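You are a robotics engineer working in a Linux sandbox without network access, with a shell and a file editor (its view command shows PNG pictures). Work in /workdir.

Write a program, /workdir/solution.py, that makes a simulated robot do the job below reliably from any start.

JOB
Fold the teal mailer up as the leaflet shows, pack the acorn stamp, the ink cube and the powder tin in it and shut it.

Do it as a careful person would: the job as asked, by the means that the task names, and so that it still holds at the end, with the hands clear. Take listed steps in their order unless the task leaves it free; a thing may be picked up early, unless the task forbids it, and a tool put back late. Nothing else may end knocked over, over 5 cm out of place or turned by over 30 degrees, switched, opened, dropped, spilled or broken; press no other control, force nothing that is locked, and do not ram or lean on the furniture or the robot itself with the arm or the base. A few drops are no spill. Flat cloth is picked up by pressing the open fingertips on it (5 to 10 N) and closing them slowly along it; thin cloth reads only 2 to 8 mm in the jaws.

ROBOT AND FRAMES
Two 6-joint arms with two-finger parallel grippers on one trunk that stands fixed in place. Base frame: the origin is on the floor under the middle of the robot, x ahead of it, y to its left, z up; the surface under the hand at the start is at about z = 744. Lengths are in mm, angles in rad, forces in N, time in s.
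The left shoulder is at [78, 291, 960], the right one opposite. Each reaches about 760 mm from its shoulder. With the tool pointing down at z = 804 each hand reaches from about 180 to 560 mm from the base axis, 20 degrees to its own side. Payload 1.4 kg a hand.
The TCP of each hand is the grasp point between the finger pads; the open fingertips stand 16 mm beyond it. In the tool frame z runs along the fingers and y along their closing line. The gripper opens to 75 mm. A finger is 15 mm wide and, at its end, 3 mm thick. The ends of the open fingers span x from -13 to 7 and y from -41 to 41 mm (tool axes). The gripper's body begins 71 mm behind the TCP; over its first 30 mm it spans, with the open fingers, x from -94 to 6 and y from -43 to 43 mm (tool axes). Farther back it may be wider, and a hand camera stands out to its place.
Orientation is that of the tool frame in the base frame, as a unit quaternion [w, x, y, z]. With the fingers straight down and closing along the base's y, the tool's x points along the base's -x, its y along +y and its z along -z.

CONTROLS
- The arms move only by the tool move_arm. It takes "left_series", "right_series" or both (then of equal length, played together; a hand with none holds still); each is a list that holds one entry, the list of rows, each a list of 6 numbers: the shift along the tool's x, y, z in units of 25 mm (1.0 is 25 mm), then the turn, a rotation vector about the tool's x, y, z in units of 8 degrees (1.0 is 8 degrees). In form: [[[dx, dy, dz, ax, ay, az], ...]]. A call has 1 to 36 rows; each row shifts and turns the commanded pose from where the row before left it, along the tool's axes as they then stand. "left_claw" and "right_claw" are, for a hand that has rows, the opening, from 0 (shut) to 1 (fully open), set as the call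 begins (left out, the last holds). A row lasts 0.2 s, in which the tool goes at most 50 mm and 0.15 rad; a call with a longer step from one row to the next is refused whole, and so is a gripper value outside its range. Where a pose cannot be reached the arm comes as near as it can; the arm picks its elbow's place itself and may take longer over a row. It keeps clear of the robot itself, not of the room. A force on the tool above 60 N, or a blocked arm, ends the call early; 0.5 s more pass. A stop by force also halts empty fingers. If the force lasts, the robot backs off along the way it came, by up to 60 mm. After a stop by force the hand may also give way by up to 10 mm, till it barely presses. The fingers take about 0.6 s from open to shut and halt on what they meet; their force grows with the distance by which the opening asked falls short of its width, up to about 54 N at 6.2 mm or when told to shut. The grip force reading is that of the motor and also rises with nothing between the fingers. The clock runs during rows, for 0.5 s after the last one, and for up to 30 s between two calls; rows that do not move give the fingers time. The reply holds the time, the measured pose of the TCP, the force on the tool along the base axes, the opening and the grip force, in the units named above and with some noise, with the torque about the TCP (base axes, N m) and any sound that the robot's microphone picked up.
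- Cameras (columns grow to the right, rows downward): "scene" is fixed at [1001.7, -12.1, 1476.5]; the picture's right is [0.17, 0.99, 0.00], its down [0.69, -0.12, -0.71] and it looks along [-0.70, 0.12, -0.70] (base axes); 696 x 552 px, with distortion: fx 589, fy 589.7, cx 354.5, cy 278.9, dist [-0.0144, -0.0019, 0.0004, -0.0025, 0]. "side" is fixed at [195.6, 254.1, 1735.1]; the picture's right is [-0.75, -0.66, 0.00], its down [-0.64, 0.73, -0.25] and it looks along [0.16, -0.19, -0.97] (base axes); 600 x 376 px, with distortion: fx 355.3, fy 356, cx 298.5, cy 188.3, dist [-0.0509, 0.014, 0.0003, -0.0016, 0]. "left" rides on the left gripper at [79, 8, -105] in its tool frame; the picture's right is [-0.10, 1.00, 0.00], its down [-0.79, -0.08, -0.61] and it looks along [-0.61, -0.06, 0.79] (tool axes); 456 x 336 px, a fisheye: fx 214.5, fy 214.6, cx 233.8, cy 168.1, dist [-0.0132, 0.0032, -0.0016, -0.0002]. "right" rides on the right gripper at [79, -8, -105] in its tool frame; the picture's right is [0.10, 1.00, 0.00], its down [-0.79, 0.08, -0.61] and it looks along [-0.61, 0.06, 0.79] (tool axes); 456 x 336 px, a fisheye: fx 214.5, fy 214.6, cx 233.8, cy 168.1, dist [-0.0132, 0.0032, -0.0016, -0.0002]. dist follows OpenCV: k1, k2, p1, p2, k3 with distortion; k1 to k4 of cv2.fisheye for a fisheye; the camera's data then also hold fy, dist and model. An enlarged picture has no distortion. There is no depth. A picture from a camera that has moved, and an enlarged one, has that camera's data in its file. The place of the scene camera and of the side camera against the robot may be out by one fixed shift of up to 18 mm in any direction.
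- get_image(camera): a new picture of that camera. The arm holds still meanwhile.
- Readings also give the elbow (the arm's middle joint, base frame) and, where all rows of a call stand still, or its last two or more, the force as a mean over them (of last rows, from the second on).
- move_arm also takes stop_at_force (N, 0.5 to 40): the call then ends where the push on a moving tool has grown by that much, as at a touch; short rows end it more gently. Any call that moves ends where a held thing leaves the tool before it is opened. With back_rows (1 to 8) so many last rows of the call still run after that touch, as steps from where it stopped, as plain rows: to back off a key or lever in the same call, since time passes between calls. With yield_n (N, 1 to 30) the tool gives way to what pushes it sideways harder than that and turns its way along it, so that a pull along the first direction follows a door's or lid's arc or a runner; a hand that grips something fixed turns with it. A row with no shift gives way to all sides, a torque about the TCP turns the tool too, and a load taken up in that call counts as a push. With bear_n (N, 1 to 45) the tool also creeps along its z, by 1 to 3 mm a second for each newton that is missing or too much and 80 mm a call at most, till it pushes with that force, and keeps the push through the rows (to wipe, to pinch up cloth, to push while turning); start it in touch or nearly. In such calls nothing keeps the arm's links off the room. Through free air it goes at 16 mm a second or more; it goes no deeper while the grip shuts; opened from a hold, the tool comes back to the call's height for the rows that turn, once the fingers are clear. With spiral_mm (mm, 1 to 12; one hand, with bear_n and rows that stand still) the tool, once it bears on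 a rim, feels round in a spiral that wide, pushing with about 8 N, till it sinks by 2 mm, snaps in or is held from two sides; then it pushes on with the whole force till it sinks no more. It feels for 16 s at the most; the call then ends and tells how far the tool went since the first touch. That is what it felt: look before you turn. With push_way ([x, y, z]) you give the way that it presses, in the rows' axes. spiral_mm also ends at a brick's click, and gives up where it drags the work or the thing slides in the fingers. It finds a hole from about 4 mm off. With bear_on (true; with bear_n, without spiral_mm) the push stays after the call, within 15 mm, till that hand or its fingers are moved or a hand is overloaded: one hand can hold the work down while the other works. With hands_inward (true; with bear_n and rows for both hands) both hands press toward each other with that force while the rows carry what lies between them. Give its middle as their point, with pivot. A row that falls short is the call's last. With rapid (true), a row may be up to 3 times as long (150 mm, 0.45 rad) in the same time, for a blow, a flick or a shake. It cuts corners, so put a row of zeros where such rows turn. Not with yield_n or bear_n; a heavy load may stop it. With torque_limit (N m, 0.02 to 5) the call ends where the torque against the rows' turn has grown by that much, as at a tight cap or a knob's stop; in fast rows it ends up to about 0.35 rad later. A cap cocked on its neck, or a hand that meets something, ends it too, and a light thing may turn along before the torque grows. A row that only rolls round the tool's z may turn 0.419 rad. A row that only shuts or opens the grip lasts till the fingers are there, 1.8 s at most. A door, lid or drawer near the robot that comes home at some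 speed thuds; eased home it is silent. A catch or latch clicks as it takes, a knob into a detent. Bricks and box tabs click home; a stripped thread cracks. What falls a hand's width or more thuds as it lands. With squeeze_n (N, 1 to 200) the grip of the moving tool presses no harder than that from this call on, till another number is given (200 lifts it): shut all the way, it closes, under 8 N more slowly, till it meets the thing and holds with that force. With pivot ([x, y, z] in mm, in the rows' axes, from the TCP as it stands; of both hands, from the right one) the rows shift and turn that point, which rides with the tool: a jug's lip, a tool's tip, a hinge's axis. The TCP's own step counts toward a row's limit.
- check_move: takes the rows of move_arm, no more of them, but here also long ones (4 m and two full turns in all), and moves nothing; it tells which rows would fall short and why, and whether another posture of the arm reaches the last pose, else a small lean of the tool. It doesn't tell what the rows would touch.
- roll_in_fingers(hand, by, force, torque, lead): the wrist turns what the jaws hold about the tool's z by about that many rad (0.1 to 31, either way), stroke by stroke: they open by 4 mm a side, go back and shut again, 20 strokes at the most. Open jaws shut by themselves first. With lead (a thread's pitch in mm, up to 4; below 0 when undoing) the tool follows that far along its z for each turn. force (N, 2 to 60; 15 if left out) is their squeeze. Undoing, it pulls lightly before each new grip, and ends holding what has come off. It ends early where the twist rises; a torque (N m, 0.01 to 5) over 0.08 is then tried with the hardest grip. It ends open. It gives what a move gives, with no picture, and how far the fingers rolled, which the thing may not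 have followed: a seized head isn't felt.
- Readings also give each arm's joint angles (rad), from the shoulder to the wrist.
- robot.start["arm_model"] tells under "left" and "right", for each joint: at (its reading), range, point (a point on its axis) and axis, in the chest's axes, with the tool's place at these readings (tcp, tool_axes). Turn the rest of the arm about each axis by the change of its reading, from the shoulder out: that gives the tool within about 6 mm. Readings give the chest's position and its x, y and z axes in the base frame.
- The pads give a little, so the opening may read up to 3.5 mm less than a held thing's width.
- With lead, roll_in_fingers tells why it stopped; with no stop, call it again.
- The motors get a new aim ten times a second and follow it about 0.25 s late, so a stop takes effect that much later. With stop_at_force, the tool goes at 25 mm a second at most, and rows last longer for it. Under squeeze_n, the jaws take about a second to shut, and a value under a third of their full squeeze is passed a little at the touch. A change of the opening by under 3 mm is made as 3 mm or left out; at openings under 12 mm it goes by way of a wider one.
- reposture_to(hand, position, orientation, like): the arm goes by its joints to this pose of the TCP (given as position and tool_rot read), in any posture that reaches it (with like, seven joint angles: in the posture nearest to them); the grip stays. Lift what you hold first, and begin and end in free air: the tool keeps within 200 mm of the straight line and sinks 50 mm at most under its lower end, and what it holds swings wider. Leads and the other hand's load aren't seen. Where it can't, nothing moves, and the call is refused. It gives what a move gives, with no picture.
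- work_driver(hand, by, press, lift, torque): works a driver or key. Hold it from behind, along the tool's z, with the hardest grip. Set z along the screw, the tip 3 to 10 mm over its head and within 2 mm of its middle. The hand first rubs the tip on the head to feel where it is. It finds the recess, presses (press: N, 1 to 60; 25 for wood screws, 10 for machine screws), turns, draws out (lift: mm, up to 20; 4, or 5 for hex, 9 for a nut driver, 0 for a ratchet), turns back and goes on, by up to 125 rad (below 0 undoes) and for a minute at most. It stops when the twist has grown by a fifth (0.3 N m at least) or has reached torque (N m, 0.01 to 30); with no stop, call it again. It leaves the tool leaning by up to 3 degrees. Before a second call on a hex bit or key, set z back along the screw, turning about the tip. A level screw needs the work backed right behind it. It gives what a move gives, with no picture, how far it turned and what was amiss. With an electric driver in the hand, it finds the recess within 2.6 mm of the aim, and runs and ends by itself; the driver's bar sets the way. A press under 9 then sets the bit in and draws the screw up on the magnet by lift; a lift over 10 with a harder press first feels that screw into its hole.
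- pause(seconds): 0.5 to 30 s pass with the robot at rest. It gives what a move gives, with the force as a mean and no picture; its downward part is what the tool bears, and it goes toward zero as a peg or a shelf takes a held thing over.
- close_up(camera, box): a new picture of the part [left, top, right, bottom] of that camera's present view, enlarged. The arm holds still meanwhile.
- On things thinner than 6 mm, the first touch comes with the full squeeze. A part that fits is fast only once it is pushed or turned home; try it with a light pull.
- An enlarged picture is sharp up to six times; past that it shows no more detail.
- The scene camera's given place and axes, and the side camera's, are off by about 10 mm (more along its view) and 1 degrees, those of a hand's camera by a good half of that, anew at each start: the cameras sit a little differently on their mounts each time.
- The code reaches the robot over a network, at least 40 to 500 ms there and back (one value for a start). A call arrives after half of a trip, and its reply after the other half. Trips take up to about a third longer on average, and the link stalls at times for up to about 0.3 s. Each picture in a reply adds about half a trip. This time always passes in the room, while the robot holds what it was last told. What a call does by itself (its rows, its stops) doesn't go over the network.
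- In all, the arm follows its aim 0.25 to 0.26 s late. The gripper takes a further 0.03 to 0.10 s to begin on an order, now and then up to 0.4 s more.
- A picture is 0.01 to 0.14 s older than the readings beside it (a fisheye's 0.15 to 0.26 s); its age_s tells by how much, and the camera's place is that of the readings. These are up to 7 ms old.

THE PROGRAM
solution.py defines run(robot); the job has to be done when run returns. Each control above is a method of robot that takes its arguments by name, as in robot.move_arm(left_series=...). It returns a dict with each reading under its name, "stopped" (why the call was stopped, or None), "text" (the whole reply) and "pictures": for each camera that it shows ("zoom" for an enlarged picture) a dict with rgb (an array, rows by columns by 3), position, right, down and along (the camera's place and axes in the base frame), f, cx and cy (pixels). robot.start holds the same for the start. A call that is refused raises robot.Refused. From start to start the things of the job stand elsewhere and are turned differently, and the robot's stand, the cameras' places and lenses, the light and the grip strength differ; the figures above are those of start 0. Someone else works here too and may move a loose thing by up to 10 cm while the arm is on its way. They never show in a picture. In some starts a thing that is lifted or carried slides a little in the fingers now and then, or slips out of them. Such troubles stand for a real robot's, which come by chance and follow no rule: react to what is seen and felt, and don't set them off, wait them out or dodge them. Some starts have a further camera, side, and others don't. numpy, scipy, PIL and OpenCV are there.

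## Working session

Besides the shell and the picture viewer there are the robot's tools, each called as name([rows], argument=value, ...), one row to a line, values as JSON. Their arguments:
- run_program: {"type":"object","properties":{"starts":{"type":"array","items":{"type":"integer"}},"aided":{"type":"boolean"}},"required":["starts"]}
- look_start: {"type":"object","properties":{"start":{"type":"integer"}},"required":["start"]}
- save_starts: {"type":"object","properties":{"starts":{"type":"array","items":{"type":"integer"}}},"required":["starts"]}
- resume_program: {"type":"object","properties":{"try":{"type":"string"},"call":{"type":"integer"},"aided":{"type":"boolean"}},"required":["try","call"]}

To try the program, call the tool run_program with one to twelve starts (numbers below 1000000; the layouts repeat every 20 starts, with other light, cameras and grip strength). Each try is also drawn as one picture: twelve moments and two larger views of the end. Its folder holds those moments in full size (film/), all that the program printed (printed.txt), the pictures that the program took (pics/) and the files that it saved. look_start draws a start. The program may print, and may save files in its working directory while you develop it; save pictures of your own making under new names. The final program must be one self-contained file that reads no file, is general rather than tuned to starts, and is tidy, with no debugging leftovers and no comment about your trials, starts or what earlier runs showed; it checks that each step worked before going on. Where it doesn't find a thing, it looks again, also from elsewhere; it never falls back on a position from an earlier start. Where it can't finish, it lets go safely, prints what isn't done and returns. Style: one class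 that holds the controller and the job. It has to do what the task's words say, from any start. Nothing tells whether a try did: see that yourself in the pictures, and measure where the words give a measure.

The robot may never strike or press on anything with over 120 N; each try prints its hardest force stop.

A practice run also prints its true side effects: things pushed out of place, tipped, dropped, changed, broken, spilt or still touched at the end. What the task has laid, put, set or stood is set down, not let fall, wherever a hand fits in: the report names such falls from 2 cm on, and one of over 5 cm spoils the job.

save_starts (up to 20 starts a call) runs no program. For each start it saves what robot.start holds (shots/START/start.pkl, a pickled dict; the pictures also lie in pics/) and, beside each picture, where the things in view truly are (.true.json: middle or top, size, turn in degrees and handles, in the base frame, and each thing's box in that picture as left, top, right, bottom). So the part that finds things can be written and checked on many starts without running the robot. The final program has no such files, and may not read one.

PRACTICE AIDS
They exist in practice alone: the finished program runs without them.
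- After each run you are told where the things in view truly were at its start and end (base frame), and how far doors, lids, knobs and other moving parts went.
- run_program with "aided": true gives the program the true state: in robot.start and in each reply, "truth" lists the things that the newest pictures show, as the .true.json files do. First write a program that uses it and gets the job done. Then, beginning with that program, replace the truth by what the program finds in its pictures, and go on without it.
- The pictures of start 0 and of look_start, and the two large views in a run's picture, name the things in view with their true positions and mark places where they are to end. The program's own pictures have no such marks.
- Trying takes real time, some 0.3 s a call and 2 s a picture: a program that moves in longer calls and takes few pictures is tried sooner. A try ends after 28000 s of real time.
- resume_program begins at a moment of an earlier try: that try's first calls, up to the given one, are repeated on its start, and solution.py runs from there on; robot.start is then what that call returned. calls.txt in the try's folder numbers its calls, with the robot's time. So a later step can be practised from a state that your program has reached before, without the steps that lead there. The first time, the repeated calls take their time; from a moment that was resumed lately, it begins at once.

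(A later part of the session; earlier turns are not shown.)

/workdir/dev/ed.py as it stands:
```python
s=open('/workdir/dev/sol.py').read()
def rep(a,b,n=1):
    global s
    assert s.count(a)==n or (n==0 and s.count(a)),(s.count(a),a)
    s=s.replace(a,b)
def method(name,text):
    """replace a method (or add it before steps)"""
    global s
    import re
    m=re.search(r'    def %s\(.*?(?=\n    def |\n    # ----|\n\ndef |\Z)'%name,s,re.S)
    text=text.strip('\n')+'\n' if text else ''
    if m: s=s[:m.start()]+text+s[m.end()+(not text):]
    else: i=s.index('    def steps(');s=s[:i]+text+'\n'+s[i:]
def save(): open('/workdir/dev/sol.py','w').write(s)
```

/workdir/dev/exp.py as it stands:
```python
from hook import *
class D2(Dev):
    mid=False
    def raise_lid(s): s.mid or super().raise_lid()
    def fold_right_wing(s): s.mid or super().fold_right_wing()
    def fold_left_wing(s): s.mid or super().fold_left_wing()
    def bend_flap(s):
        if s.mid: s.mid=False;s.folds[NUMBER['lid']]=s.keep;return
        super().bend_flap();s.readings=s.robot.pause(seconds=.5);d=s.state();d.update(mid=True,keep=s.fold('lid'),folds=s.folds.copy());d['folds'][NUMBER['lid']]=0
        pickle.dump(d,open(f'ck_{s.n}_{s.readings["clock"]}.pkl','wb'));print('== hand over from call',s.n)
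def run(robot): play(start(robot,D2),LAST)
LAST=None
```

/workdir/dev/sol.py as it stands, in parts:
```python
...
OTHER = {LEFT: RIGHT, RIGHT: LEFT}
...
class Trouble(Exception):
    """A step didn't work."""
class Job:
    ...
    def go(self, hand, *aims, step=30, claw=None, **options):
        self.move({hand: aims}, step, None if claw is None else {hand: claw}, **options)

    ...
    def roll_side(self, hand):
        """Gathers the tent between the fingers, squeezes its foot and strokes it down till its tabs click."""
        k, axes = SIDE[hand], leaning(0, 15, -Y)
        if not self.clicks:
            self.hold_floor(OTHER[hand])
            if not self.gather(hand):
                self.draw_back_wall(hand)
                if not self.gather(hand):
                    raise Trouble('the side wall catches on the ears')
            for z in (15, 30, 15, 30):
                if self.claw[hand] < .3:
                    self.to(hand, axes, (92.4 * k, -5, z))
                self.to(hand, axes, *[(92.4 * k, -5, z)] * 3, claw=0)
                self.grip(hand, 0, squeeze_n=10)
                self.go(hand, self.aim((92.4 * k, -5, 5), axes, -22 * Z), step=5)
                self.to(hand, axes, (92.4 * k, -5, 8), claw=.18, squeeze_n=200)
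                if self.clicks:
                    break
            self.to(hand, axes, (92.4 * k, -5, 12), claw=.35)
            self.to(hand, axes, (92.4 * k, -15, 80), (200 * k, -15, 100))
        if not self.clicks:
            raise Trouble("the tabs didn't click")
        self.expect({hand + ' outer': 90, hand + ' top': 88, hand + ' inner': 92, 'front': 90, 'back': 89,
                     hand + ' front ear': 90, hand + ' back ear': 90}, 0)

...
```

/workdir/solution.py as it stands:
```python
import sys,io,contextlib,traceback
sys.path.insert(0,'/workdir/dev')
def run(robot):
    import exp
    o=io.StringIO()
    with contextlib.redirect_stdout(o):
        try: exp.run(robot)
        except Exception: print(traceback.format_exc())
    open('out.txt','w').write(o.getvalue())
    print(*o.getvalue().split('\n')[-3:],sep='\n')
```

```bash
cd /workdir; for d in runs/094_*; do echo $d $(tail -n 14 $d/out.txt | grep -o ' rlw=[0-9]*\| [lr]wt=[0-9]*\| [AIP][xzt]=[-0-9]*' | tr -d '\n'); grep -n 'STOP\|TROUBLE' $d/out.txt | cut -c1-220; done; grep -n -B14 -A8 'STOP.*force' runs/094_start180/out.txt | cut -c1-200
```

```text
runs/094_start176 lwt=82 rwt=91 rlw=88 Ax=-54 Az=12 Ix=-4 Iz=11 Px=47 Pz=11
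499:  STOP 477 stopped in row 1 (left hand): the held thing left the tool; the commanded pose is now the measured one
515:  STOP 495 stopped in row 1 (left hand): the held thing left the tool; the commanded pose is now the measured one
518:  STOP 500 stopped in row 3 (left hand): the held thing left the tool; the commanded pose is now the measured one
runs/094_start177 rwt=85 rlw=89 lwt=84 Ax=-51 Az=11 Ix=-7 Iz=10 Px=45 Pz=10
150:  STOP 152 left hand out of reach, approached as far as the arm can: row 1 (row 1: joint 4 at its end (1 is at the shoulder); short by 0.0 mm and 0.052 rad)
490:  STOP 473 stopped in row 1 (left hand): the held thing left the tool; the commanded pose is now the measured one
runs/094_start178 rwt=95 lwt=85 rlw=89 Ax=48 Az=11 Iz=11 Px=-55 Pz=10
412:  STOP 387 stopped in row 3 (right hand): the held thing left the tool; the commanded pose is now the measured one
548:  STOP 522 stopped in row 2 (left hand): the held thing left the tool; the commanded pose is now the measured one
runs/094_start180 rwt=94 lwt=82 rlw=92 Ax=-52 Az=11 Iz=10 Px=49 Pz=10
325:  STOP 316 stopped in row 3 (left hand): the force on the tool passed its limit at 60 N (the readings are from after the stop); the commanded pose is now the measured one
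462:  STOP 446 stopped in row 2 (left hand): the held thing left the tool; the commanded pose is now the measured one
runs/094_start181 lwt=84 rwt=84 rlw=89 Ax=45 Az=12 Ix=3 Iz=11 Px=-52 Pz=10
477:  STOP 459 stopped in row 1 (left hand): the held thing left the tool; the commanded pose is now the measured one
runs/094_start190 rwt=89 rlw=88 lwt=87 Ax=-52 Az=11 Ix=-5 Iz=11 Px=41 Pz=10
450:  STOP 432 stopped in row 2 (left hand): the held thing left the tool; the commanded pose is now the measured one
311- 1147#303 R 136 -8 23 e 0 0 0 F 1 -4 2 g0 | rfe=88 row=44 rbe=86
312- 1148#304 R 190 -8 30 e 0 0 0 F -1 2 -1 g0 | 
313-   rfe=88 fw=88 row=44 riw=6 rwt=77 rbe=86 bw=90 lfe=90 low=90 lwt=82 l=-28 lbe=90 liw=97 X=369 Y=179 Z=746 yaw=-78
314-== 13 roll the right side, from call 305
315- 1157#306 R 213 -11 31 e -2 -1 3 F 0 -2 2 g56 | 
316- 1161#307 R 128 -5 29 e 0 0 1 F 0 -3 0 g56 | row=62 rwt=86 rbe=88
317- 1161#308 R 113 -6 36 e 0 -1 -1 F 2 -2 -1 g53 | row=68 rwt=88
318- 1161#309 R 106 -6 39 e 1 -1 0 F 2 -2 0 g53 | row=76 rwt=82
319- 1161#310 R 101 -6 39 e 3 -1 -1 F 3 -2 2 g53 | row=84 rwt=79
320- 1161#311 R 98 -5 37 e 0 0 2 F 2 -4 0 g49 | row=88 rwt=93
321- 1161#312 R 97 -5 34 e -1 0 4 F 3 -5 2 g42 | rfe=90 row=90 riw=17 rwt=100 rbe=90
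322- 1161#313 R 97 -5 33 e -1 0 5 F 6 -6 6 g31 | riw=36
323- 1161#314 R 96 -4 27 e -2 1 5 F 2 -3 3 g26 | riw=52
324- 1161#315 R 97 -4 19 e -1 1 5 F 1 -1 4 g29 | riw=54
325:  STOP 316 stopped in row 3 (left hand): the force on the tool passed its limit at 60 N (the readings are from after the stop); the commanded pose is now the measured one
326- 1185#319 R 92 -4 20 e 0 1 5 F -1 5 7 g8 | riw=110 rwt=70
327- 1186#320 R 93 -4 19 e 0 1 4 F -1 2 5 g9 | 
328-   heard: click, click
329- 1187#321 R 95 -6 1 e 3 -1 -4 F 1 -1 24 g10 | riw=86 rwt=95
330- 1188#322 R 92 -5 7 e 0 0 -1 F -2 2 -1 g13 | 
331- 1191#323 R 93 -5 10 e 1 0 -2 F 1 0 -1 g26 | 
332- 1192#324 R 200 -13 99 e 0 2 -1 F -3 5 -1 g26 | l=-34
333-   rfe=90 fw=89 row=90 riw=86 rwt=95 rbe=90 bw=90 lfe=90 low=90 lwt=82 l=-34 lbe=90 liw=97 X=369 Y=179 Z=746 yaw=-78
```

```bash
cd /workdir && sed -n 396,445p runs/094_start178/out.txt | cut -c1-170; grep -n '^== ' runs/094_start178/out.txt | tr '\n' ';' | cut -c1-900; awk 'NR%25==0' runs/094_start178/calls.txt | cut -c1-50 | tr '\n' ';'
```

```text
   find 61 powder tin None 679 -182
 1250#377 R 223 98 150 e 0 0 0 F -1 3 0 g75 | 
   find 62 acorn stamp 0.89 536 -119 53 39 a76 537 -120
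   find 63 ink cube 0.93 610 -146 35 37 a60 610 -146
   find 64 powder tin None 679 -182
 1250#379 R 456 -66 152 e -2 2 2 F -1 -4 -2 g75 | 
   find 65 acorn stamp None 537 -120
   find 66 ink cube None 610 -146
   find 67 powder tin None 679 -182
   fw=91 rfe=90 lfe=90 row=90 rwt=85 low=90 riw=94 lwt=85 bw=89 rbe=90 liw=94 lbe=90 l=-35 X=383 Y=129 Z=746 yaw=-84
== 15 pack the acorn stamp, from call 381
 1300#382 R 269 130 60 e -1 -1 1 F 2 -5 0 g75 | 
   find 68 acorn stamp 0.98 536 -121 51 37 a76 537 -120
 1319#384 R 268 131 49 e -1 0 2 F 0 0 2 g71 | 
 1320#385 R 268 131 9 e -1 0 3 F 1 -4 2 g71 | 
 1321#386 R 268 131 9 e -1 0 3 F 1 -1 2 g50 | 
  STOP 387 stopped in row 3 (right hand): the held thing left the tool; the commanded pose is now the measured one
 1324#390 R 269 130 49 e 0 -1 0 F -1 -2 -1 g0 | 
 1300#391 R 269 131 57 e 0 0 -1 F 0 0 -1 g75 | 
   find 69 acorn stamp 1.01 537 -123 51 38 a76 537 -122
 1319#393 R 271 131 48 e 0 0 2 F -1 0 2 g71 | 
 1320#394 R 271 131 9 e 0 0 3 F 0 -1 1 g71 | 
 1321#395 R 271 132 9 e 1 0 3 F -1 2 3 g50 | 
 1324#396 R 272 131 46 e 1 0 -3 F 0 -3 0 g50 | 
 1352#397 R 141 -1 78 e 1 -1 0 F 3 -2 0 g50 | 
 1331#398 R 52 -2 79 e 0 -2 1 F 5 -5 0 g50 | Ax=54 Ay=-3 Az=86
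 1332 look70 R 0.80  d 1 -2 0 0 tip -2 0 0
 1334#400 R 42 0 78 e 0 -1 2 F 2 -3 0 g50 | Ax=47 Ay=1
 1337#401 R 43 0 22 e 1 -1 2 F 0 1 1 g50 | Az=29
 1337#402 R 43 0 13 e 1 -1 1 F 2 -3 1 g50 | Az=20
 1337#403 R 42 -1 7 e 1 -2 2 F 0 0 0 g50 | Az=14
 1339#404 R 43 -1 5 e 1 -2 0 F -1 0 1 g57 | Az=11
 1340#405 R 47 1 84 e 0 0 -1 F -4 5 0 g57 | 
 1341#406 R 176 -10 100 e 1 0 0 F -3 4 -1 g57 | 
   fw=91 rfe=90 lfe=90 row=90 rwt=85 low=90 riw=94 lwt=85 bw=89 rbe=90 liw=94 lbe=90 l=-35 X=383 Y=129 Z=746 yaw=-84 Ax=47 Az=11
== 16 pack the ink cube, from call 407
 1300#408 R 297 198 60 e -1 1 1 F 2 -9 0 g75 | 
   find 71 ink cube 1.01 612 -146 36 36 a56 612 -143
 1319#410 R 296 205 48 e 0 1 1 F -1 6 0 g56 | 
 1320#411 R 296 203 10 e 0 -1 3 F 0 3 4 g56 | 
 1321#412 R 296 205 10 e -1 1 3 F 1 -6 2 g32 | 
 1324#413 R 296 205 49 e -1 0 0 F 1 -8 0 g32 | 
 1352#414 R 139 0 78 e -1 0 0 F 2 -5 0 g32 | 
 1331#415 R 5 -1 79 e -1 -1 1 F 4 -4 0 g32 | Ix=7 Iz=85
 1332 look72 R 0.79  d 0 0 0 0 tip 0 0 0
 1334#417 R -6 1 77 e -1 0 1 F 4 -4 0 g32 | Ix=-2 Iy=2 Iz=83
 1337#418 R -4 0 21 e 1 -1 1 F 1 0 1 g32 | Iz=27
 1337#419 R -3 0 14 e 1 -1 2 F 0 1 0 g32 | Ix=0 Iz=20
 1337#420 R -4 0 6 e 1 -1 1 F 3 -3 0 g32 | Iz=12
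 1339#421 R -4 0 6 e 1 -1 1 F 0 -1 1 g39 | 
1:== 0 find the mailer, from call 0;27:== 1 lay the mailer out, from call 28;85:== 2 raise the front wall, from call 86;147:== 3 raise the back wall, from call 146;170:== 4 crease the front wall, from call 169;194:== 5 fold the right ears, from call 192;224:== 6 fold the left ears, from call 221;254:== 7 square the walls, from call 250;264:== 8 raise the left side, from call 259;295:== 9 crease the left side, from call 289;304:== 10 roll the left side, from call 297;323:== 11 raise the right side, from call 314;350:== 12 crease the right side, from call 340;359:== 13 roll the right side, from call 348;378:== 14 find the things, from call 365;406:== 15 pack the acorn stamp, from call 381;431:== 16 pack the ink cube, from call 407;449:== 17 pack the powder tin, from call 424;467:== 18 shut the lid, from call 441;517:== hand over from call 491;
25 46.7 s get_image;50 93.7 s move_arm;75 136.0 s get_image;100 191.1 s get_image;125 249.3 s move_arm;150 303.6 s move_arm;175 366.3 s move_arm;200 410.8 s move_arm;225 467.6 s get_image;250 523.7 s pause;275 578.0 s move_arm;300 642.3 s move_arm;325 687.7 s move_arm;350 754.1 s move_arm;375 801.3 s move_arm;400 847.7 s move_arm;425 901.4 s move_arm;450 949.0 s get_image;475 1000.2 s move_arm;500 1049.3 s move_arm;525 1083.6 s move_arm;
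```

```bash
cd /workdir && grep -n 'find .*tin\|^== 1[ 4-7]' runs/094_start178/out.txt | cut -c1-170; sed -n 449,466p runs/094_start178/out.txt | cut -c1-150; grep -h 'find .*tin' runs/09[24]_*/out.txt | awk '{print $5}' | sort | tr '\n' ' '
```

```text
27:== 1 lay the mailer out, from call 28
31:   find 14 powder tin 0.75 666 -182 44 44 aNone 679 -182
35:   find 17 powder tin 0.53 667 -186 44 44 aNone 679 -182
378:== 14 find the things, from call 365
388:   find 55 powder tin 0.59 671 -181 44 44 aNone 679 -182
392:   find 58 powder tin 0.53 675 -182 44 44 aNone 679 -182
396:   find 61 powder tin None 679 -182
400:   find 64 powder tin None 679 -182
404:   find 67 powder tin None 679 -182
406:== 15 pack the acorn stamp, from call 381
431:== 16 pack the ink cube, from call 407
449:== 17 pack the powder tin, from call 424
451:   find 73 powder tin 0.64 678 -180 44 44 aNone 681 -180
== 17 pack the powder tin, from call 424
 1300#425 R 338 262 62 e 1 1 2 F 2 -10 0 g75 | 
   find 73 powder tin 0.64 678 -180 44 44 aNone 681 -180
 1319#427 R 338 270 51 e 1 1 3 F 0 -6 0 g64 | 
 1320#428 R 338 268 12 e 1 0 3 F 0 0 1 g64 | 
 1321#429 R 338 270 12 e 1 1 4 F 1 -5 0 g45 | 
 1324#430 R 339 267 48 e 2 -1 -2 F 1 -1 -1 g45 | 
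 1352#431 R 141 -1 81 e 1 -1 3 F 0 0 -1 g45 | 
 1331#432 R -48 -2 79 e -2 -2 1 F 5 -4 -1 g45 | Px=-44 Pz=84
 1332 look74 R 0.62/0.62/0.64  d 0 1 0 0 tip 1 0 0
 1334#434 R -56 0 77 e 0 -1 1 F 3 -3 -1 g45 | Px=-53 Py=3 Pz=81
 1337#435 R -55 1 22 e 1 0 2 F 0 1 1 g45 | Pz=26
 1337#436 R -55 1 15 e 1 0 3 F 2 -1 6 g45 | Pz=21
 1337#437 R -54 3 12 e 2 2 7 F 3 -3 11 g45 | riw=86 Py=5 Pz=18 Pt=2
 1339#438 R -54 3 12 e 2 2 7 F 1 -3 11 g52 | Pz=10 Pt=0
 1340#439 R -50 1 84 e 1 0 -1 F 3 -3 -1 g52 | rwt=95
 1341#440 R 176 -9 100 e 1 1 0 F -1 4 0 g52 | 
   fw=91 rfe=90 lfe=90 row=90 rwt=95 low=90 riw=86 lwt=85 bw=89 rbe=90 liw=94 lbe=90 l=-35 X=383 Y=129 Z=746 yaw=-84 Ax=47 Az=11 Iz=11 Px=-52 Py=4 Pz=
0.21 0.24 0.53 0.53 0.59 0.64 0.65 0.65 0.66 0.69 0.70 0.70 0.70 0.74 0.75 0.75 0.77 0.81 0.83 0.83 0.84 0.86 0.86 0.88 0.89 0.91 0.93 0.94 0.96 0.96 1.12 1.14 1.15 1.16 1.17 1.20 1.26 1.29 1.30 1.36 1.40 1.41 1.43 1.46 1.48 1.55 1.60 1.60 1.63 1.70 None None None None None None None None None None None None None 
```

```bash
cd /workdir && python - <<'E'
import sys
sys.path.insert(0,'/workdir/dev')
from ed import *
rep("""                    raise Trouble('the side wall catches on the ears')
""","""                    raise Trouble('the side wall catches on the ears')
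            holding = self.aims[OTHER[hand]]
            self.go(OTHER[hand], holding._replace(force=holding.force / 2), step=8)
""",1)
save()
E
sed -i 's/^LAST=.*/LAST=14/' dev/exp.py; sed -n 120,175p dev/hook.py
```

```text
        s.nl+=1;cv2.imwrite(f'c{s.nl:03d}.png',s.robot.close_up(camera=cam,box=[int(max(0,u-a)),int(max(0,v-r)),int(min(W,u+a)),int(min(H,v+r))])['pictures']['zoom']['rgb'][...,::-1])
def start(robot,cls=Dev):
    if not robot.start.get('clock'):
        j=cls(robot);j.cams={n:dict(c,rgb=0,shape=c['rgb'].shape[:2]) for n,c in robot.start['pictures'].items()};j.st={k:v for k,v in robot.start.items() if k!='pictures'};return j
    best=[]
    for f in sorted(glob.glob('/workdir/runs/*/ck_*.pkl'))[::-1]:
        if abs(float(f.split('_')[-1][:-4])-robot.start['clock'])>3: continue
        d=pickle.load(open(f,'rb'));e=max(np.abs(np.subtract(d['readings'][h+'_position'],robot.start[h+'_position'])).max() for h in HANDS);best.append((round(e/.5),len(best),f,d))
    if best and min(best)[0]<8:
        print('resume',min(best)[:3]);j=revive(min(best)[3],robot,cls);j.readings=robot.start;return j
    raise RuntimeError('no checkpoint %s %s'%(robot.start['clock'],[b[:3] for b in best]))
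def revive(d,robot=None,cls=Dev):
    class R: start=d['st'];Refused=ValueError
    j=cls(R);j.__dict__.update(d);j.attach(robot or R);j.table_hue={h:v if np.ndim(v) else vec(1,1/v,1/v).astype('f4') for h,v in j.table_hue.items()};return j
def play(j,last=None,save=None):
    for i,(name,step) in enumerate(j.steps()):
        if j.done and i<=[n for n,_ in j.steps()].index(j.done[-1]): continue
        print(f'== {i} {name}, from call {j.n}')
        try: j.attempt(step) if hasattr(j,'attempt') else step()
        except Trouble as e:
            print('FAILED',i,name,j.troubles);return False
        j.done.append(name);j.readings=j.robot.pause(seconds=.5);print('  ',j.ang(True))
        if save: save(i)
        else: pickle.dump(j.state(),open(f'ck_{j.n}_{j.readings["clock"]}.pkl','wb'))
        if i==last: break
    if last is None: j.let_go()
    print('OK to',i,'call',j.n,'clock',j.readings['clock'],getattr(j,'troubles',''));return True
```

resume_program(try="094_start180", call=305, aided=true)

```text
start 180: the program ran to its end; ended at 604 s after 35 calls; force stops 0; side effects: none; picture: runs/095_start180/film.png
truly, at the start (base frame, mm): teal mailer middle [340.0, 232.0, 746.0], turned -64.0 degrees; acorn stamp middle [431.0, -208.0, 763.0], turned -124.0 degrees; teal mailer inside top [343.0, 234.0, 747.0], turned -64.0 degrees; ink cube middle [370.0, -162.0, 761.0], turned -138.0 degrees; powder tin middle [315.0, -108.0, 761.0], turned -120.0 degrees; stamp set parts board middle [372.0, -159.0, 748.0], turned -130.0 degrees; teal mailer right front ear middle [317.0, 92.0, 746.0], turned to -0.0 degrees (shut 90.0, open 0.0); teal mailer front wall middle [265.0, 196.0, 746.0], turned to 0.0 degrees (shut 90.0, open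 0.0); teal mailer right outer wall middle [395.0, 120.0, 746.0], turned to -0.0 degrees (shut 90.0, open 0.0); teal mailer right inner wall middle [423.0, 63.0, 746.0], turned to 0.0 degrees (shut 90.0, open 0.0); teal mailer right wall top middle [409.0, 91.0, 746.0], turned to 0.0 degrees (shut 90.0, open 0.0); teal mailer right back ear middle [464.0, 164.0, 746.0], turned to 0.0 degrees (shut 90.0, open 0.0); teal mailer back wall middle [414.0, 269.0, 746.0], turned to -0.0 degrees (shut 90.0, open 0.0); teal mailer left front ear middle [215.0, 301.0, 746.0], turned to -0.0 degrees (shut 90.0, open 0.0); teal mailer left outer wall middle [285.0, 345.0, 746.0], turned to -0.0 degrees (shut 90.0, open 0.0); teal mailer left wall top middle [270.0, 374.0, 746.0], turned to 0.0 degrees (shut 90.0, open 0.0)
truly, at the end (base frame, mm): teal mailer middle [377.0, 129.0, 746.0], turned -80.0 degrees; acorn stamp middle [431.0, -208.0, 763.0], turned -124.0 degrees; teal mailer inside top [381.0, 130.0, 747.0], turned -80.0 degrees; ink cube middle [370.0, -162.0, 761.0], turned -138.0 degrees; powder tin middle [315.0, -108.0, 761.0], turned -120.0 degrees; stamp set parts board middle [372.0, -159.0, 748.0], turned -130.0 degrees; teal mailer left lid wing middle [442.0, 247.0, 848.0], turned to 0.8 degrees (shut 90.0, open 0.0); teal mailer left wall top middle [362.0, 220.0, 804.0], turned to 82.0 degrees (shut 90.0, open 0.0); teal mailer right lid wing middle [478.0, 39.0, 847.0], turned to -1.1 degrees (shut 90.0, open 0.0); teal mailer left outer wall middle [361.0, 224.0, 775.0], turned to 89.6 degrees (shut 90.0, open 0.0); teal mailer left front ear middle [332.0, 215.0, 774.0], turned to 89.5 degrees (shut 90.0, open 0.0); teal mailer left inner wall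 middle [362.0, 217.0, 776.0], turned to 97.2 degrees (shut 90.0, open 0.0); teal mailer right wall top middle [393.0, 37.0, 804.0], turned to 94.6 degrees (shut 90.0, open 0.0); teal mailer left back ear middle [392.0, 225.0, 774.0], turned to 89.5 degrees (shut 90.0, open 0.0); teal mailer right outer wall middle [393.0, 34.0, 775.0], turned to 89.6 degrees (shut 90.0, open 0.0); teal mailer right front ear middle [362.0, 32.0, 774.0], turned to 89.5 degrees (shut 90.0, open 0.0)
truly, parts that move: teal mailer right front ear turns from 90 (shut) to 0 (open) degrees: -0 at the start, -72.1 to 171.1 on the way, 89.5 at the end; teal mailer front wall turns from 90 (shut) to 0 (open) degrees: 0 at the start, 0 to 159.4 on the way, 89.4 at the end; teal mailer right outer wall turns from 90 (shut) to 0 (open) degrees: -0 at the start, -0 to 90.4 on the way, 89.6 at the end; teal mailer right inner wall turns from 90 (shut) to 0 (open) degrees: 0 at the start, -0.5 to 109.4 on the way, 85.8 at the end; teal mailer right wall top turns from 90 (shut) to 0 (open) degrees: 0 at the start, 0 to 149.5 on the way, 94.6 at the end; teal mailer right back ear turns from 90 (shut) to 0 (open) degrees: 0 at the start, -77.6 to 166.2 on the way, 89.5 at the end; teal mailer back wall turns from 90 (shut) to 0 (open) degrees: -0 at the start, -0 to 160.9 on the way, 89.8 at the end; teal mailer left front ear turns from 90 (shut) to 0 (open) degrees: -0 at the start, -72.1 to 168 on the way, 89.5 at the end
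   rfe=90 fw=89 row=90 riw=86 rwt=95 rbe=90 bw=90 lfe=90 low=90 lwt=82 l=-35 lbe=90 liw=97 X=377 Y=129 Z=746 yaw=-80
OK to 14 call 340 clock 603.5
```

```bash
cd /workdir && sed -i 's/^LAST=.*/LAST=None/' dev/exp.py && cp dev/sol.py dev/sol_96.py && dev/final && cp solution.py dev/final_96.py && python -c "import ast;ast.parse(open('solution.py').read())" && grep -n 'debug\|open(\|pickle' solution.py
```

```text
(no output)
```

run_program(starts=[182,183,184,185,186,187,188,189,191,195])

```text
start 182: the program ran to its end; ended at 888 s after 506 calls; force stops 0; side effects: none; picture: runs/096_start182/film.png
truly, at the start (base frame, mm): teal mailer middle [409.0, 196.0, 751.0], turned -127.0 degrees; acorn stamp middle [424.0, -181.0, 768.0], turned -108.0 degrees; teal mailer inside top [412.0, 193.0, 752.0], turned -127.0 degrees; ink cube middle [357.0, -155.0, 767.0], turned -122.0 degrees; powder tin middle [294.0, -119.0, 766.0], turned -104.0 degrees; stamp set parts board middle [358.0, -152.0, 753.0], turned -114.0 degrees; teal mailer right inner wall middle [294.0, 45.0, 751.0], turned to 0.0 degrees (shut 90.0, open 0.0); teal mailer right front ear middle [273.0, 153.0, 751.0], turned to -0.0 degrees (shut 90.0, open 0.0); teal mailer right wall top middle [313.0, 71.0, 751.0], turned to 0.0 degrees (shut 90.0, open 0.0); teal mailer right outer wall middle [333.0, 96.0, 751.0], turned to -0.0 degrees (shut 90.0, open 0.0); teal mailer right back ear middle [403.0, 54.0, 751.0], turned to 0.0 degrees (shut 90.0, open 0.0); teal mailer right lid wing middle [475.0, 11.0, 751.0], turned to 0.0 degrees (shut 90.0, open 0.0); teal mailer front wall middle [343.0, 246.0, 751.0], turned to 0.0 degrees (shut 90.0, open 0.0);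 teal mailer back wall middle [475.0, 145.0, 751.0], turned to -0.0 degrees (shut 90.0, open 0.0); teal mailer lid middle [539.0, 95.0, 751.0], turned to -0.0 degrees (shut 90.0, open 0.0); teal mailer left front ear middle [414.0, 337.0, 751.0], turned to -0.0 degrees (shut 90.0, open 0.0)
truly, at the end (base frame, mm): teal mailer middle [391.0, 117.0, 751.0], turned -96.0 degrees; acorn stamp middle [398.0, 167.0, 762.0], turned -5.0 degrees; teal mailer inside top [395.0, 117.0, 752.0], turned -96.0 degrees; ink cube middle [393.0, 123.0, 761.0], turned -95.0 degrees; powder tin middle [389.0, 74.0, 761.0], turned -86.0 degrees; stamp set parts board middle [360.0, -162.0, 753.0], turned -111.0 degrees; teal mailer left wall top middle [401.0, 209.0, 809.0], turned to 81.9 degrees (shut 90.0, open 0.0); teal mailer left front ear middle [370.0, 212.0, 779.0], turned to 89.5 degrees (shut 90.0, open 0.0); teal mailer left outer wall middle [401.0, 213.0, 780.0], turned to 89.6 degrees (shut 90.0, open 0.0); teal mailer left inner wall middle [400.0, 205.0, 781.0], turned to 97.3 degrees (shut 90.0, open 0.0); teal mailer left lid wing middle [401.0, 201.0, 785.0], turned to 88.9 degrees (shut 90.0, open 0.0); teal mailer left back ear middle [430.0, 206.0, 778.0], turned to 89.5 degrees (shut 90.0, open 0.0); teal mailer front wall middle [337.0, 122.0, 780.0], turned to 89.3 degrees (shut 90.0, open 0.0); teal mailer tuck flap middle [340.0, 122.0, 779.0], turned to 88.0 degrees (shut 90.0, open 0.0); teal mailer lid middle [392.0, 117.0, 806.0], turned to 91.5 degrees (shut 90.0, open 0.0); teal mailer back wall middle [445.0, 112.0, 780.0], turned to 91.0 degrees (shut 90.0, open 0.0)
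truly, parts that move: teal mailer right inner wall turns from 90 (shut) to 0 (open) degrees: 0 at the start, -1.6 to 111.3 on the way, 96.2 at the end; teal mailer right front ear turns from 90 (shut) to 0 (open) degrees: -0 at the start, -78.7 to 170.3 on the way, 89.5 at the end; teal mailer right wall top turns from 90 (shut) to 0 (open) degrees: 0 at the start, 0 to 109.9 on the way, 83 at the end; teal mailer right outer wall turns from 90 (shut) to 0 (open) degrees: -0 at the start, -0 to 90.1 on the way, 89.6 at the end; teal mailer right back ear turns from 90 (shut) to 0 (open) degrees: 0 at the start, -77.8 to 168.6 on the way, 89.5 at the end; teal mailer right lid wing turns from 90 (shut) to 0 (open) degrees: 0 at the start, -0.4 to 172 on the way, 89 at the end; teal mailer front wall turns from 90 (shut) to 0 (open) degrees: 0 at the start, 0 to 161.4 on the way, 89.3 at the end; teal mailer back wall turns from 90 (shut) to 0 (open) degrees: -0 at the start, -0 to 160.9 on the way, 91 at the end

start 183: the program ran to its end; ended at 1003 s after 493 calls; force stops 0; side effects: none; picture: runs/096_start183/film.png
truly, at the start (base frame, mm): teal mailer middle [429.0, 106.0, 751.0], turned -96.0 degrees; acorn stamp middle [518.0, -198.0, 767.0], turned 97.0 degrees; teal mailer inside top [433.0, 106.0, 752.0], turned -96.0 degrees; ink cube middle [587.0, -193.0, 766.0], turned 83.0 degrees; powder tin middle [656.0, -199.0, 766.0], turned 101.0 degrees; teal mailer front wall middle [346.0, 114.0, 751.0], turned to 0.0 degrees (shut 90.0, open 0.0); teal mailer left front ear middle [359.0, 230.0, 751.0], turned to -0.0 degrees (shut 90.0, open 0.0); teal mailer right front ear middle [336.0, -2.0, 751.0], turned to -0.0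 degrees (shut 90.0, open 0.0); teal mailer left outer wall middle [441.0, 230.0, 751.0], turned to -0.0 degrees (shut 90.0, open 0.0); teal mailer right outer wall middle [416.0, -18.0, 751.0], turned to -0.0 degrees (shut 90.0, open 0.0); teal mailer left wall top middle [444.0, 263.0, 751.0], turned to 0.0 degrees (shut 90.0, open 0.0); teal mailer back wall middle [511.0, 98.0, 751.0], turned to -0.0 degrees (shut 90.0, open 0.0); teal mailer right wall top middle [413.0, -51.0, 751.0], turned to 0.0 degrees (shut 90.0, open 0.0); teal mailer right inner wall middle [410.0, -82.0, 751.0], turned to 0.0 degrees (shut 90.0, open 0.0); teal mailer left inner wall middle [447.0, 294.0, 751.0], turned to 0.0 degrees (shut 90.0, open 0.0); teal mailer left back ear middle [521.0, 213.0, 751.0], turned to 0.0 degrees (shut 90.0, open 0.0)
truly, at the end (base frame, mm): teal mailer middle [369.0, 132.0, 751.0], turned -85.0 degrees; acorn stamp middle [375.0, 83.0, 762.0], turned -176.0 degrees; teal mailer inside top [373.0, 132.0, 752.0], turned -85.0 degrees; ink cube middle [371.0, 129.0, 761.0], turned -176.0 degrees; powder tin middle [365.0, 182.0, 762.0], turned -175.0 degrees; teal mailer left wall top middle [361.0, 224.0, 809.0], turned to 80.6 degrees (shut 90.0, open 0.0); teal mailer left front ear middle [330.0, 222.0, 779.0], turned to 89.5 degrees (shut 90.0, open 0.0); teal mailer left outer wall middle [361.0, 228.0, 780.0], turned to 89.6 degrees (shut 90.0, open 0.0); teal mailer left inner wall middle [361.0, 221.0, 781.0], turned to 98.6 degrees (shut 90.0, open 0.0); teal mailer left lid wing middle [362.0, 217.0, 785.0], turned to 88.9 degrees (shut 90.0, open 0.0); teal mailer left back ear middle [391.0, 227.0, 778.0], turned to 89.5 degrees (shut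 90.0, open 0.0); teal mailer lid middle [370.0, 132.0, 806.0], turned to 91.3 degrees (shut 90.0, open 0.0); teal mailer front wall middle [315.0, 127.0, 779.0], turned to 89.1 degrees (shut 90.0, open 0.0); teal mailer tuck flap middle [318.0, 127.0, 778.0], turned to 88.3 degrees (shut 90.0, open 0.0); teal mailer back wall middle [422.0, 137.0, 780.0], turned to 91.3 degrees (shut 90.0, open 0.0); stamp set parts board middle [593.0, -182.0, 753.0], turned 90.0 degrees
truly, parts that move: teal mailer front wall turns from 90 (shut) to 0 (open) degrees: 0 at the start, 0 to 160.7 on the way, 89.1 at the end; teal mailer left front ear turns from 90 (shut) to 0 (open) degrees: -0 at the start, -76.2 to 169.1 on the way, 89.5 at the end; teal mailer right front ear turns from 90 (shut) to 0 (open) degrees: -0 at the start, -76.2 to 169.6 on the way, 89.5 at the end; teal mailer left outer wall turns from 90 (shut) to 0 (open) degrees: -0 at the start, -0 to 90.4 on the way, 89.6 at the end; teal mailer right outer wall turns from 90 (shut) to 0 (open) degrees: -0 at the start, -0 to 90.4 on the way, 89.5 at the end; teal mailer left wall top turns from 90 (shut) to 0 (open) degrees: 0 at the start, 0 to 145.2 on the way, 80.6 at the end; teal mailer back wall turns from 90 (shut) to 0 (open) degrees: -0 at the start, -0 to 155.8 on the way, 91.3 at the end; teal mailer right wall top turns from 90 (shut) to 0 (open) degrees: 0 at the start, 0 to 147.9 on the way, 83.8 at the end

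start 184: the program ran to its end; ended at 863 s after 476 calls; force stops 0; side effects: none; picture: runs/096_start184/film.png
truly, at the start (base frame, mm): teal mailer middle [251.0, 174.0, 749.0], turned -63.0 degrees; acorn stamp middle [490.0, -180.0, 766.0], turned -143.0 degrees; teal mailer inside top [255.0, 176.0, 750.0], turned -63.0 degrees; ink cube middle [449.0, -119.0, 764.0], turned -157.0 degrees; powder tin middle [418.0, -51.0, 765.0], turned -139.0 degrees; teal mailer right inner wall middle [338.0, 6.0, 749.0], turned to 0.0 degrees (shut 90.0, open 0.0); stamp set parts board middle [453.0, -117.0, 752.0], turned -149.0 degrees; teal mailer right wall top middle [323.0, 34.0, 749.0], turned to 0.0 degrees (shut 90.0, open 0.0); teal mailer right front ear middle [232.0, 34.0, 749.0], turned to -0.0 degrees (shut 90.0, open 0.0); teal mailer right outer wall middle [308.0, 63.0, 749.0], turned to -0.0 degrees (shut 90.0, open 0.0); teal mailer back wall middle [325.0, 212.0, 749.0], turned to -0.0 degrees (shut 90.0, open 0.0); teal mailer front wall middle [178.0, 136.0, 749.0], turned to 0.0 degrees (shut 90.0, open 0.0); teal mailer right back ear middle [377.0, 108.0, 749.0], turned to 0.0 degrees (shut 90.0, open 0.0); teal mailer lid middle [397.0, 249.0, 749.0], turned to -0.0 degrees (shut 90.0, open 0.0); teal mailer left back ear middle [271.0, 315.0, 749.0], turned to 0.0 degrees (shut 90.0, open 0.0); teal mailer left outer wall middle [194.0, 285.0, 749.0], turned to -0.0 degrees (shut 90.0, open 0.0)
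truly, at the end (base frame, mm): teal mailer middle [330.0, 180.0, 749.0], turned -89.0 degrees; acorn stamp middle [325.0, 226.0, 760.0], turned -89.0 degrees; teal mailer inside top [334.0, 180.0, 750.0], turned -89.0 degrees; powder tin middle [330.0, 133.0, 760.0], turned -81.0 degrees; teal mailer left wall top middle [328.0, 272.0, 807.0], turned to 93.9 degrees (shut 90.0, open 0.0); teal mailer left outer wall middle [328.0, 276.0, 778.0], turned to 89.6 degrees (shut 90.0, open 0.0); teal mailer left lid wing middle [329.0, 265.0, 783.0], turned to 88.2 degrees (shut 90.0, open 0.0); teal mailer left inner wall middle [328.0, 269.0, 778.0], turned to 86.1 degrees (shut 90.0, open 0.0); teal mailer left back ear middle [358.0, 273.0, 776.0], turned to 89.5 degrees (shut 90.0, open 0.0); teal mailer lid middle [330.0, 180.0, 804.0], turned to 91.4 degrees (shut 90.0, open 0.0); teal mailer front wall middle [276.0, 179.0, 778.0], turned to 89.3 degrees (shut 90.0, open 0.0); teal mailer tuck flap middle [279.0, 179.0, 777.0], turned to 88.1 degrees (shut 90.0, open 0.0); stamp set parts board middle [454.0, -124.0, 752.0], turned -148.0 degrees; teal mailer back wall middle [383.0, 181.0, 778.0], turned to 91.1 degrees (shut 90.0, open 0.0); teal mailer right wall top middle [332.0, 87.0, 807.0], turned to 94.1 degrees (shut 90.0, open 0.0); teal mailer right lid wing middle [332.0, 95.0, 783.0], turned to 88.0 degrees (shut 90.0, open 0.0)
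truly, parts that move: teal mailer right inner wall turns from 90 (shut) to 0 (open) degrees: 0 at the start, -2.2 to 108.2 on the way, 86 at the end; teal mailer right wall top turns from 90 (shut) to 0 (open) degrees: 0 at the start, 0 to 155.1 on the way, 94.1 at the end; teal mailer right front ear turns from 90 (shut) to 0 (open) degrees: -0 at the start, -75.5 to 167.6 on the way, 89.5 at the end; teal mailer right outer wall turns from 90 (shut) to 0 (open) degrees: -0 at the start, -0 to 90.4 on the way, 89.6 at the end; teal mailer back wall turns from 90 (shut) to 0 (open) degrees: -0 at the start, -0 to 161.2 on the way, 91.1 at the end; teal mailer front wall turns from 90 (shut) to 0 (open) degrees: 0 at the start, 0 to 160.5 on the way, 89.3 at the end; teal mailer right back ear turns from 90 (shut) to 0 (open) degrees: 0 at the start, -78.7 to 166.6 on the way, 89.5 at the end; teal mailer lid turns from 90 (shut) to 0 (open) degrees: -0 at the start, -61.9 to 91.4 on the way, 91.4 at the end

start 185: the program ran to its end; ended at 982 s after 552 calls; force stops 1, the hardest at 70 N; side effects: none; picture: runs/096_start185/film.png
truly, at the start (base frame, mm): teal mailer middle [443.0, 133.0, 739.0], turned -123.0 degrees; acorn stamp middle [483.0, -368.0, 755.0], turned -175.0 degrees; teal mailer inside top [447.0, 131.0, 740.0], turned -123.0 degrees; ink cube middle [481.0, -295.0, 754.0], turned 171.0 degrees; powder tin middle [490.0, -223.0, 754.0], turned -171.0 degrees; teal mailer right front ear middle [312.0, 80.0, 739.0], turned to -0.0 degrees (shut 90.0, open 0.0); teal mailer right inner wall middle [341.0, -26.0, 739.0], turned to 0.0 degrees (shut 90.0, open 0.0); teal mailer right wall top middle [358.0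, 1.0, 739.0], turned to 0.0 degrees (shut 90.0, open 0.0); teal mailer right outer wall middle [375.0, 28.0, 739.0], turned to -0.0 degrees (shut 90.0, open 0.0); teal mailer front wall middle [374.0, 178.0, 739.0], turned to 0.0 degrees (shut 90.0, open 0.0); teal mailer right back ear middle [449.0, -9.0, 739.0], turned to 0.0 degrees (shut 90.0, open 0.0); teal mailer back wall middle [513.0, 88.0, 739.0], turned to -0.0 degrees (shut 90.0, open 0.0); teal mailer right lid wing middle [525.0, -45.0, 739.0], turned to 0.0 degrees (shut 90.0, open 0.0); teal mailer left front ear middle [438.0, 275.0, 739.0], turned to -0.0 degrees (shut 90.0, open 0.0); teal mailer lid middle [581.0, 44.0, 739.0], turned to -0.0 degrees (shut 90.0, open 0.0); teal mailer left outer wall middle [511.0, 238.0, 739.0], turned to -0.0 degrees (shut 90.0, open 0.0)
truly, at the end (base frame, mm): teal mailer middle [375.0, 126.0, 739.0], turned -88.0 degrees; acorn stamp middle [378.0, 84.0, 750.0], turned -88.0 degrees; teal mailer inside top [379.0, 126.0, 740.0], turned -88.0 degrees; ink cube middle [375.0, 129.0, 750.0], turned -89.0 degrees; powder tin middle [374.0, 176.0, 750.0], turned -91.0 degrees; teal mailer left wall top middle [371.0, 219.0, 797.0], turned to 80.9 degrees (shut 90.0, open 0.0); teal mailer left front ear middle [341.0, 217.0, 767.0], turned to 89.5 degrees (shut 90.0, open 0.0); teal mailer left outer wall middle [371.0, 222.0, 768.0], turned to 89.6 degrees (shut 90.0, open 0.0); teal mailer left inner wall middle [371.0, 215.0, 769.0], turned to 98.3 degrees (shut 90.0, open 0.0); teal mailer left lid wing middle [372.0, 211.0, 773.0], turned to 88.9 degrees (shut 90.0, open 0.0); teal mailer left back ear middle [401.0, 220.0, 766.0], turned to 89.5 degrees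 (shut 90.0, open 0.0); stamp set parts board middle [486.0, -295.0, 741.0], turned 178.0 degrees; teal mailer lid middle [376.0, 126.0, 795.0], turned to 91.3 degrees (shut 90.0, open 0.0); teal mailer front wall middle [321.0, 124.0, 768.0], turned to 89.2 degrees (shut 90.0, open 0.0); teal mailer tuck flap middle [324.0, 124.0, 767.0], turned to 88.2 degrees (shut 90.0, open 0.0); teal mailer back wall middle [429.0, 128.0, 768.0], turned to 91.2 degrees (shut 90.0, open 0.0)
truly, parts that move: teal mailer right front ear turns from 90 (shut) to 0 (open) degrees: -0 at the start, -76.3 to 169.6 on the way, 89.5 at the end; teal mailer right inner wall turns from 90 (shut) to 0 (open) degrees: 0 at the start, -0.9 to 110.5 on the way, 95.9 at the end; teal mailer right wall top turns from 90 (shut) to 0 (open) degrees: 0 at the start, 0 to 150.7 on the way, 83.3 at the end; teal mailer right outer wall turns from 90 (shut) to 0 (open) degrees: -0 at the start, -0 to 90.4 on the way, 89.6 at the end; teal mailer front wall turns from 90 (shut) to 0 (open) degrees: 0 at the start, 0 to 160.7 on the way, 89.2 at the end; teal mailer right back ear turns from 90 (shut) to 0 (open) degrees: 0 at the start, -74.9 to 166.6 on the way, 89.5 at the end; teal mailer back wall turns from 90 (shut) to 0 (open) degrees: -0 at the start, -0.1 to 160 on the way, 91.2 at the end; teal mailer right lid wing turns from 90 (shut) to 0 (open) degrees: 0 at the start, 0 to 172 on the way, 103.3 at the end

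start 186: the program ran to its end; ended at 789 s after 465 calls; force stops 0; side effects: none; picture: runs/096_start186/film.png
truly, at the start (base frame, mm): teal mailer middle [382.0, 157.0, 745.0], turned -80.0 degrees; acorn stamp middle [527.0, -157.0, 762.0], turned 38.0 degrees; teal mailer inside top [386.0, 157.0, 746.0], turned -80.0 degrees; ink cube middle [573.0, -222.0, 761.0], turned 24.0 degrees; powder tin middle [609.0, -293.0, 760.0], turned 42.0 degrees; teal mailer front wall middle [301.0, 143.0, 745.0], turned to 0.0 degrees (shut 90.0, open 0.0); teal mailer right front ear middle [321.0, 29.0, 745.0], turned to -0.0 degrees (shut 90.0, open 0.0); teal mailer right outer wall middle [403.0, 33.0, 745.0], turned to -0.0 degrees (shut 90.0, open 0.0); teal mailer right wall top middle [408.0, 1.0, 745.0], turned to 0.0 degrees (shut 90.0, open 0.0); teal mailer left front ear middle [282.0, 258.0, 745.0], turned to -0.0 degrees (shut 90.0, open 0.0); teal mailer back wall middle [464.0, 170.0, 745.0], turned to -0.0 degrees (shut 90.0, open 0.0); teal mailer right inner wall middle [414.0, -30.0, 745.0], turned to 0.0 degrees (shut 90.0, open 0.0); teal mailer left outer wall middle [362.0, 280.0, 745.0], turned to -0.0 degrees (shut 90.0, open 0.0); teal mailer right back ear middle [482.0, 56.0, 745.0], turned to 0.0 degrees (shut 90.0, open 0.0); teal mailer left wall top middle [356.0, 312.0, 745.0], turned to 0.0 degrees (shut 90.0, open 0.0); teal mailer left back ear middle [443.0, 285.0, 745.0], turned to 0.0 degrees (shut 90.0, open 0.0)
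truly, at the end (base frame, mm): teal mailer middle [379.0, 133.0, 745.0], turned -88.0 degrees; acorn stamp middle [384.0, 96.0, 756.0], turned 92.0 degrees; teal mailer inside top [382.0, 133.0, 746.0], turned -88.0 degrees; ink cube middle [381.0, 142.0, 755.0], turned 91.0 degrees; powder tin middle [378.0, 188.0, 755.0], turned 135.0 degrees; teal mailer left wall top middle [375.0, 226.0, 803.0], turned to 90.3 degrees (shut 90.0, open 0.0); teal mailer left front ear middle [344.0, 225.0, 773.0], turned to 89.5 degrees (shut 90.0, open 0.0); teal mailer left outer wall middle [375.0, 229.0, 774.0], turned to 89.5 degrees (shut 90.0, open 0.0); teal mailer left lid wing middle [376.0, 218.0, 779.0], turned to 88.2 degrees (shut 90.0, open 0.0); teal mailer left inner wall middle [375.0, 222.0, 774.0], turned to 89.7 degrees (shut 90.0, open 0.0); teal mailer left back ear middle [405.0, 227.0, 772.0], turned to 89.5 degrees (shut 90.0, open 0.0); teal mailer lid middle [379.0, 133.0, 801.0], turned to 91.4 degrees (shut 90.0, open 0.0); teal mailer front wall middle [324.0, 131.0, 774.0], turned to 89.2 degrees (shut 90.0, open 0.0); teal mailer tuck flap middle [327.0, 131.0, 773.0], turned to 88.2 degrees (shut 90.0, open 0.0); stamp set parts board middle [569.0, -223.0, 748.0], turned 32.0 degrees; teal mailer back wall middle [432.0, 135.0, 774.0], turned to 91.1 degrees (shut 90.0, open 0.0)
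truly, parts that move: teal mailer front wall turns from 90 (shut) to 0 (open) degrees: 0 at the start, 0 to 159.8 on the way, 89.2 at the end; teal mailer right front ear turns from 90 (shut) to 0 (open) degrees: -0 at the start, -73.3 to 167.3 on the way, 89.5 at the end; teal mailer right outer wall turns from 90 (shut) to 0 (open) degrees: -0 at the start, -0 to 90.4 on the way, 89.6 at the end; teal mailer right wall top turns from 90 (shut) to 0 (open) degrees: 0 at the start, 0 to 152.8 on the way, 91.1 at the end; teal mailer left front ear turns from 90 (shut) to 0 (open) degrees: -0 at the start, -73.3 to 170.4 on the way, 89.5 at the end; teal mailer back wall turns from 90 (shut) to 0 (open) degrees: -0 at the start, -0 to 161 on the way, 91.1 at the end; teal mailer right inner wall turns from 90 (shut) to 0 (open) degrees: 0 at the start, -0.8 to 109.7 on the way, 89.1 at the end; teal mailer left outer wall turns from 90 (shut) to 0 (open) degrees: -0 at the start, -0 to 90.4 on the way, 89.5 at the end

start 187: the program ran to its end; ended at 882 s after 486 calls; force stops 0; side effects: none; picture: runs/096_start187/film.png
truly, at the start (base frame, mm): teal mailer middle [297.0, 283.0, 734.0], turned -55.0 degrees; acorn stamp middle [312.0, -212.0, 750.0], turned -160.0 degrees; teal mailer inside top [301.0, 285.0, 736.0], turned -55.0 degrees; ink cube middle [289.0, -139.0, 750.0], turned -174.0 degrees; powder tin middle [278.0, -63.0, 750.0], turned -156.0 degrees; teal mailer right outer wall middle [369.0, 180.0, 734.0], turned to -0.0 degrees (shut 90.0, open 0.0); teal mailer right back ear middle [431.0, 234.0, 734.0], turned to 0.0 degrees (shut 90.0, open 0.0); teal mailer right wall top middle [387.0, 153.0, 734.0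], turned to 0.0 degrees (shut 90.0, open 0.0); teal mailer back wall middle [366.0, 330.0, 734.0], turned to -0.0 degrees (shut 90.0, open 0.0); teal mailer right inner wall middle [405.0, 127.0, 734.0], turned to 0.0 degrees (shut 90.0, open 0.0); teal mailer right front ear middle [296.0, 141.0, 734.0], turned to -0.0 degrees (shut 90.0, open 0.0); stamp set parts board middle [293.0, -138.0, 736.0], turned -166.0 degrees; teal mailer right lid wing middle [493.0, 290.0, 734.0], turned to 0.0 degrees (shut 90.0, open 0.0); teal mailer front wall middle [229.0, 236.0, 734.0], turned to 0.0 degrees (shut 90.0, open 0.0); teal mailer lid middle [433.0, 376.0, 734.0], turned to -0.0 degrees (shut 90.0, open 0.0); teal mailer left back ear middle [298.0, 425.0, 734.0], turned to 0.0 degrees (shut 90.0, open 0.0)
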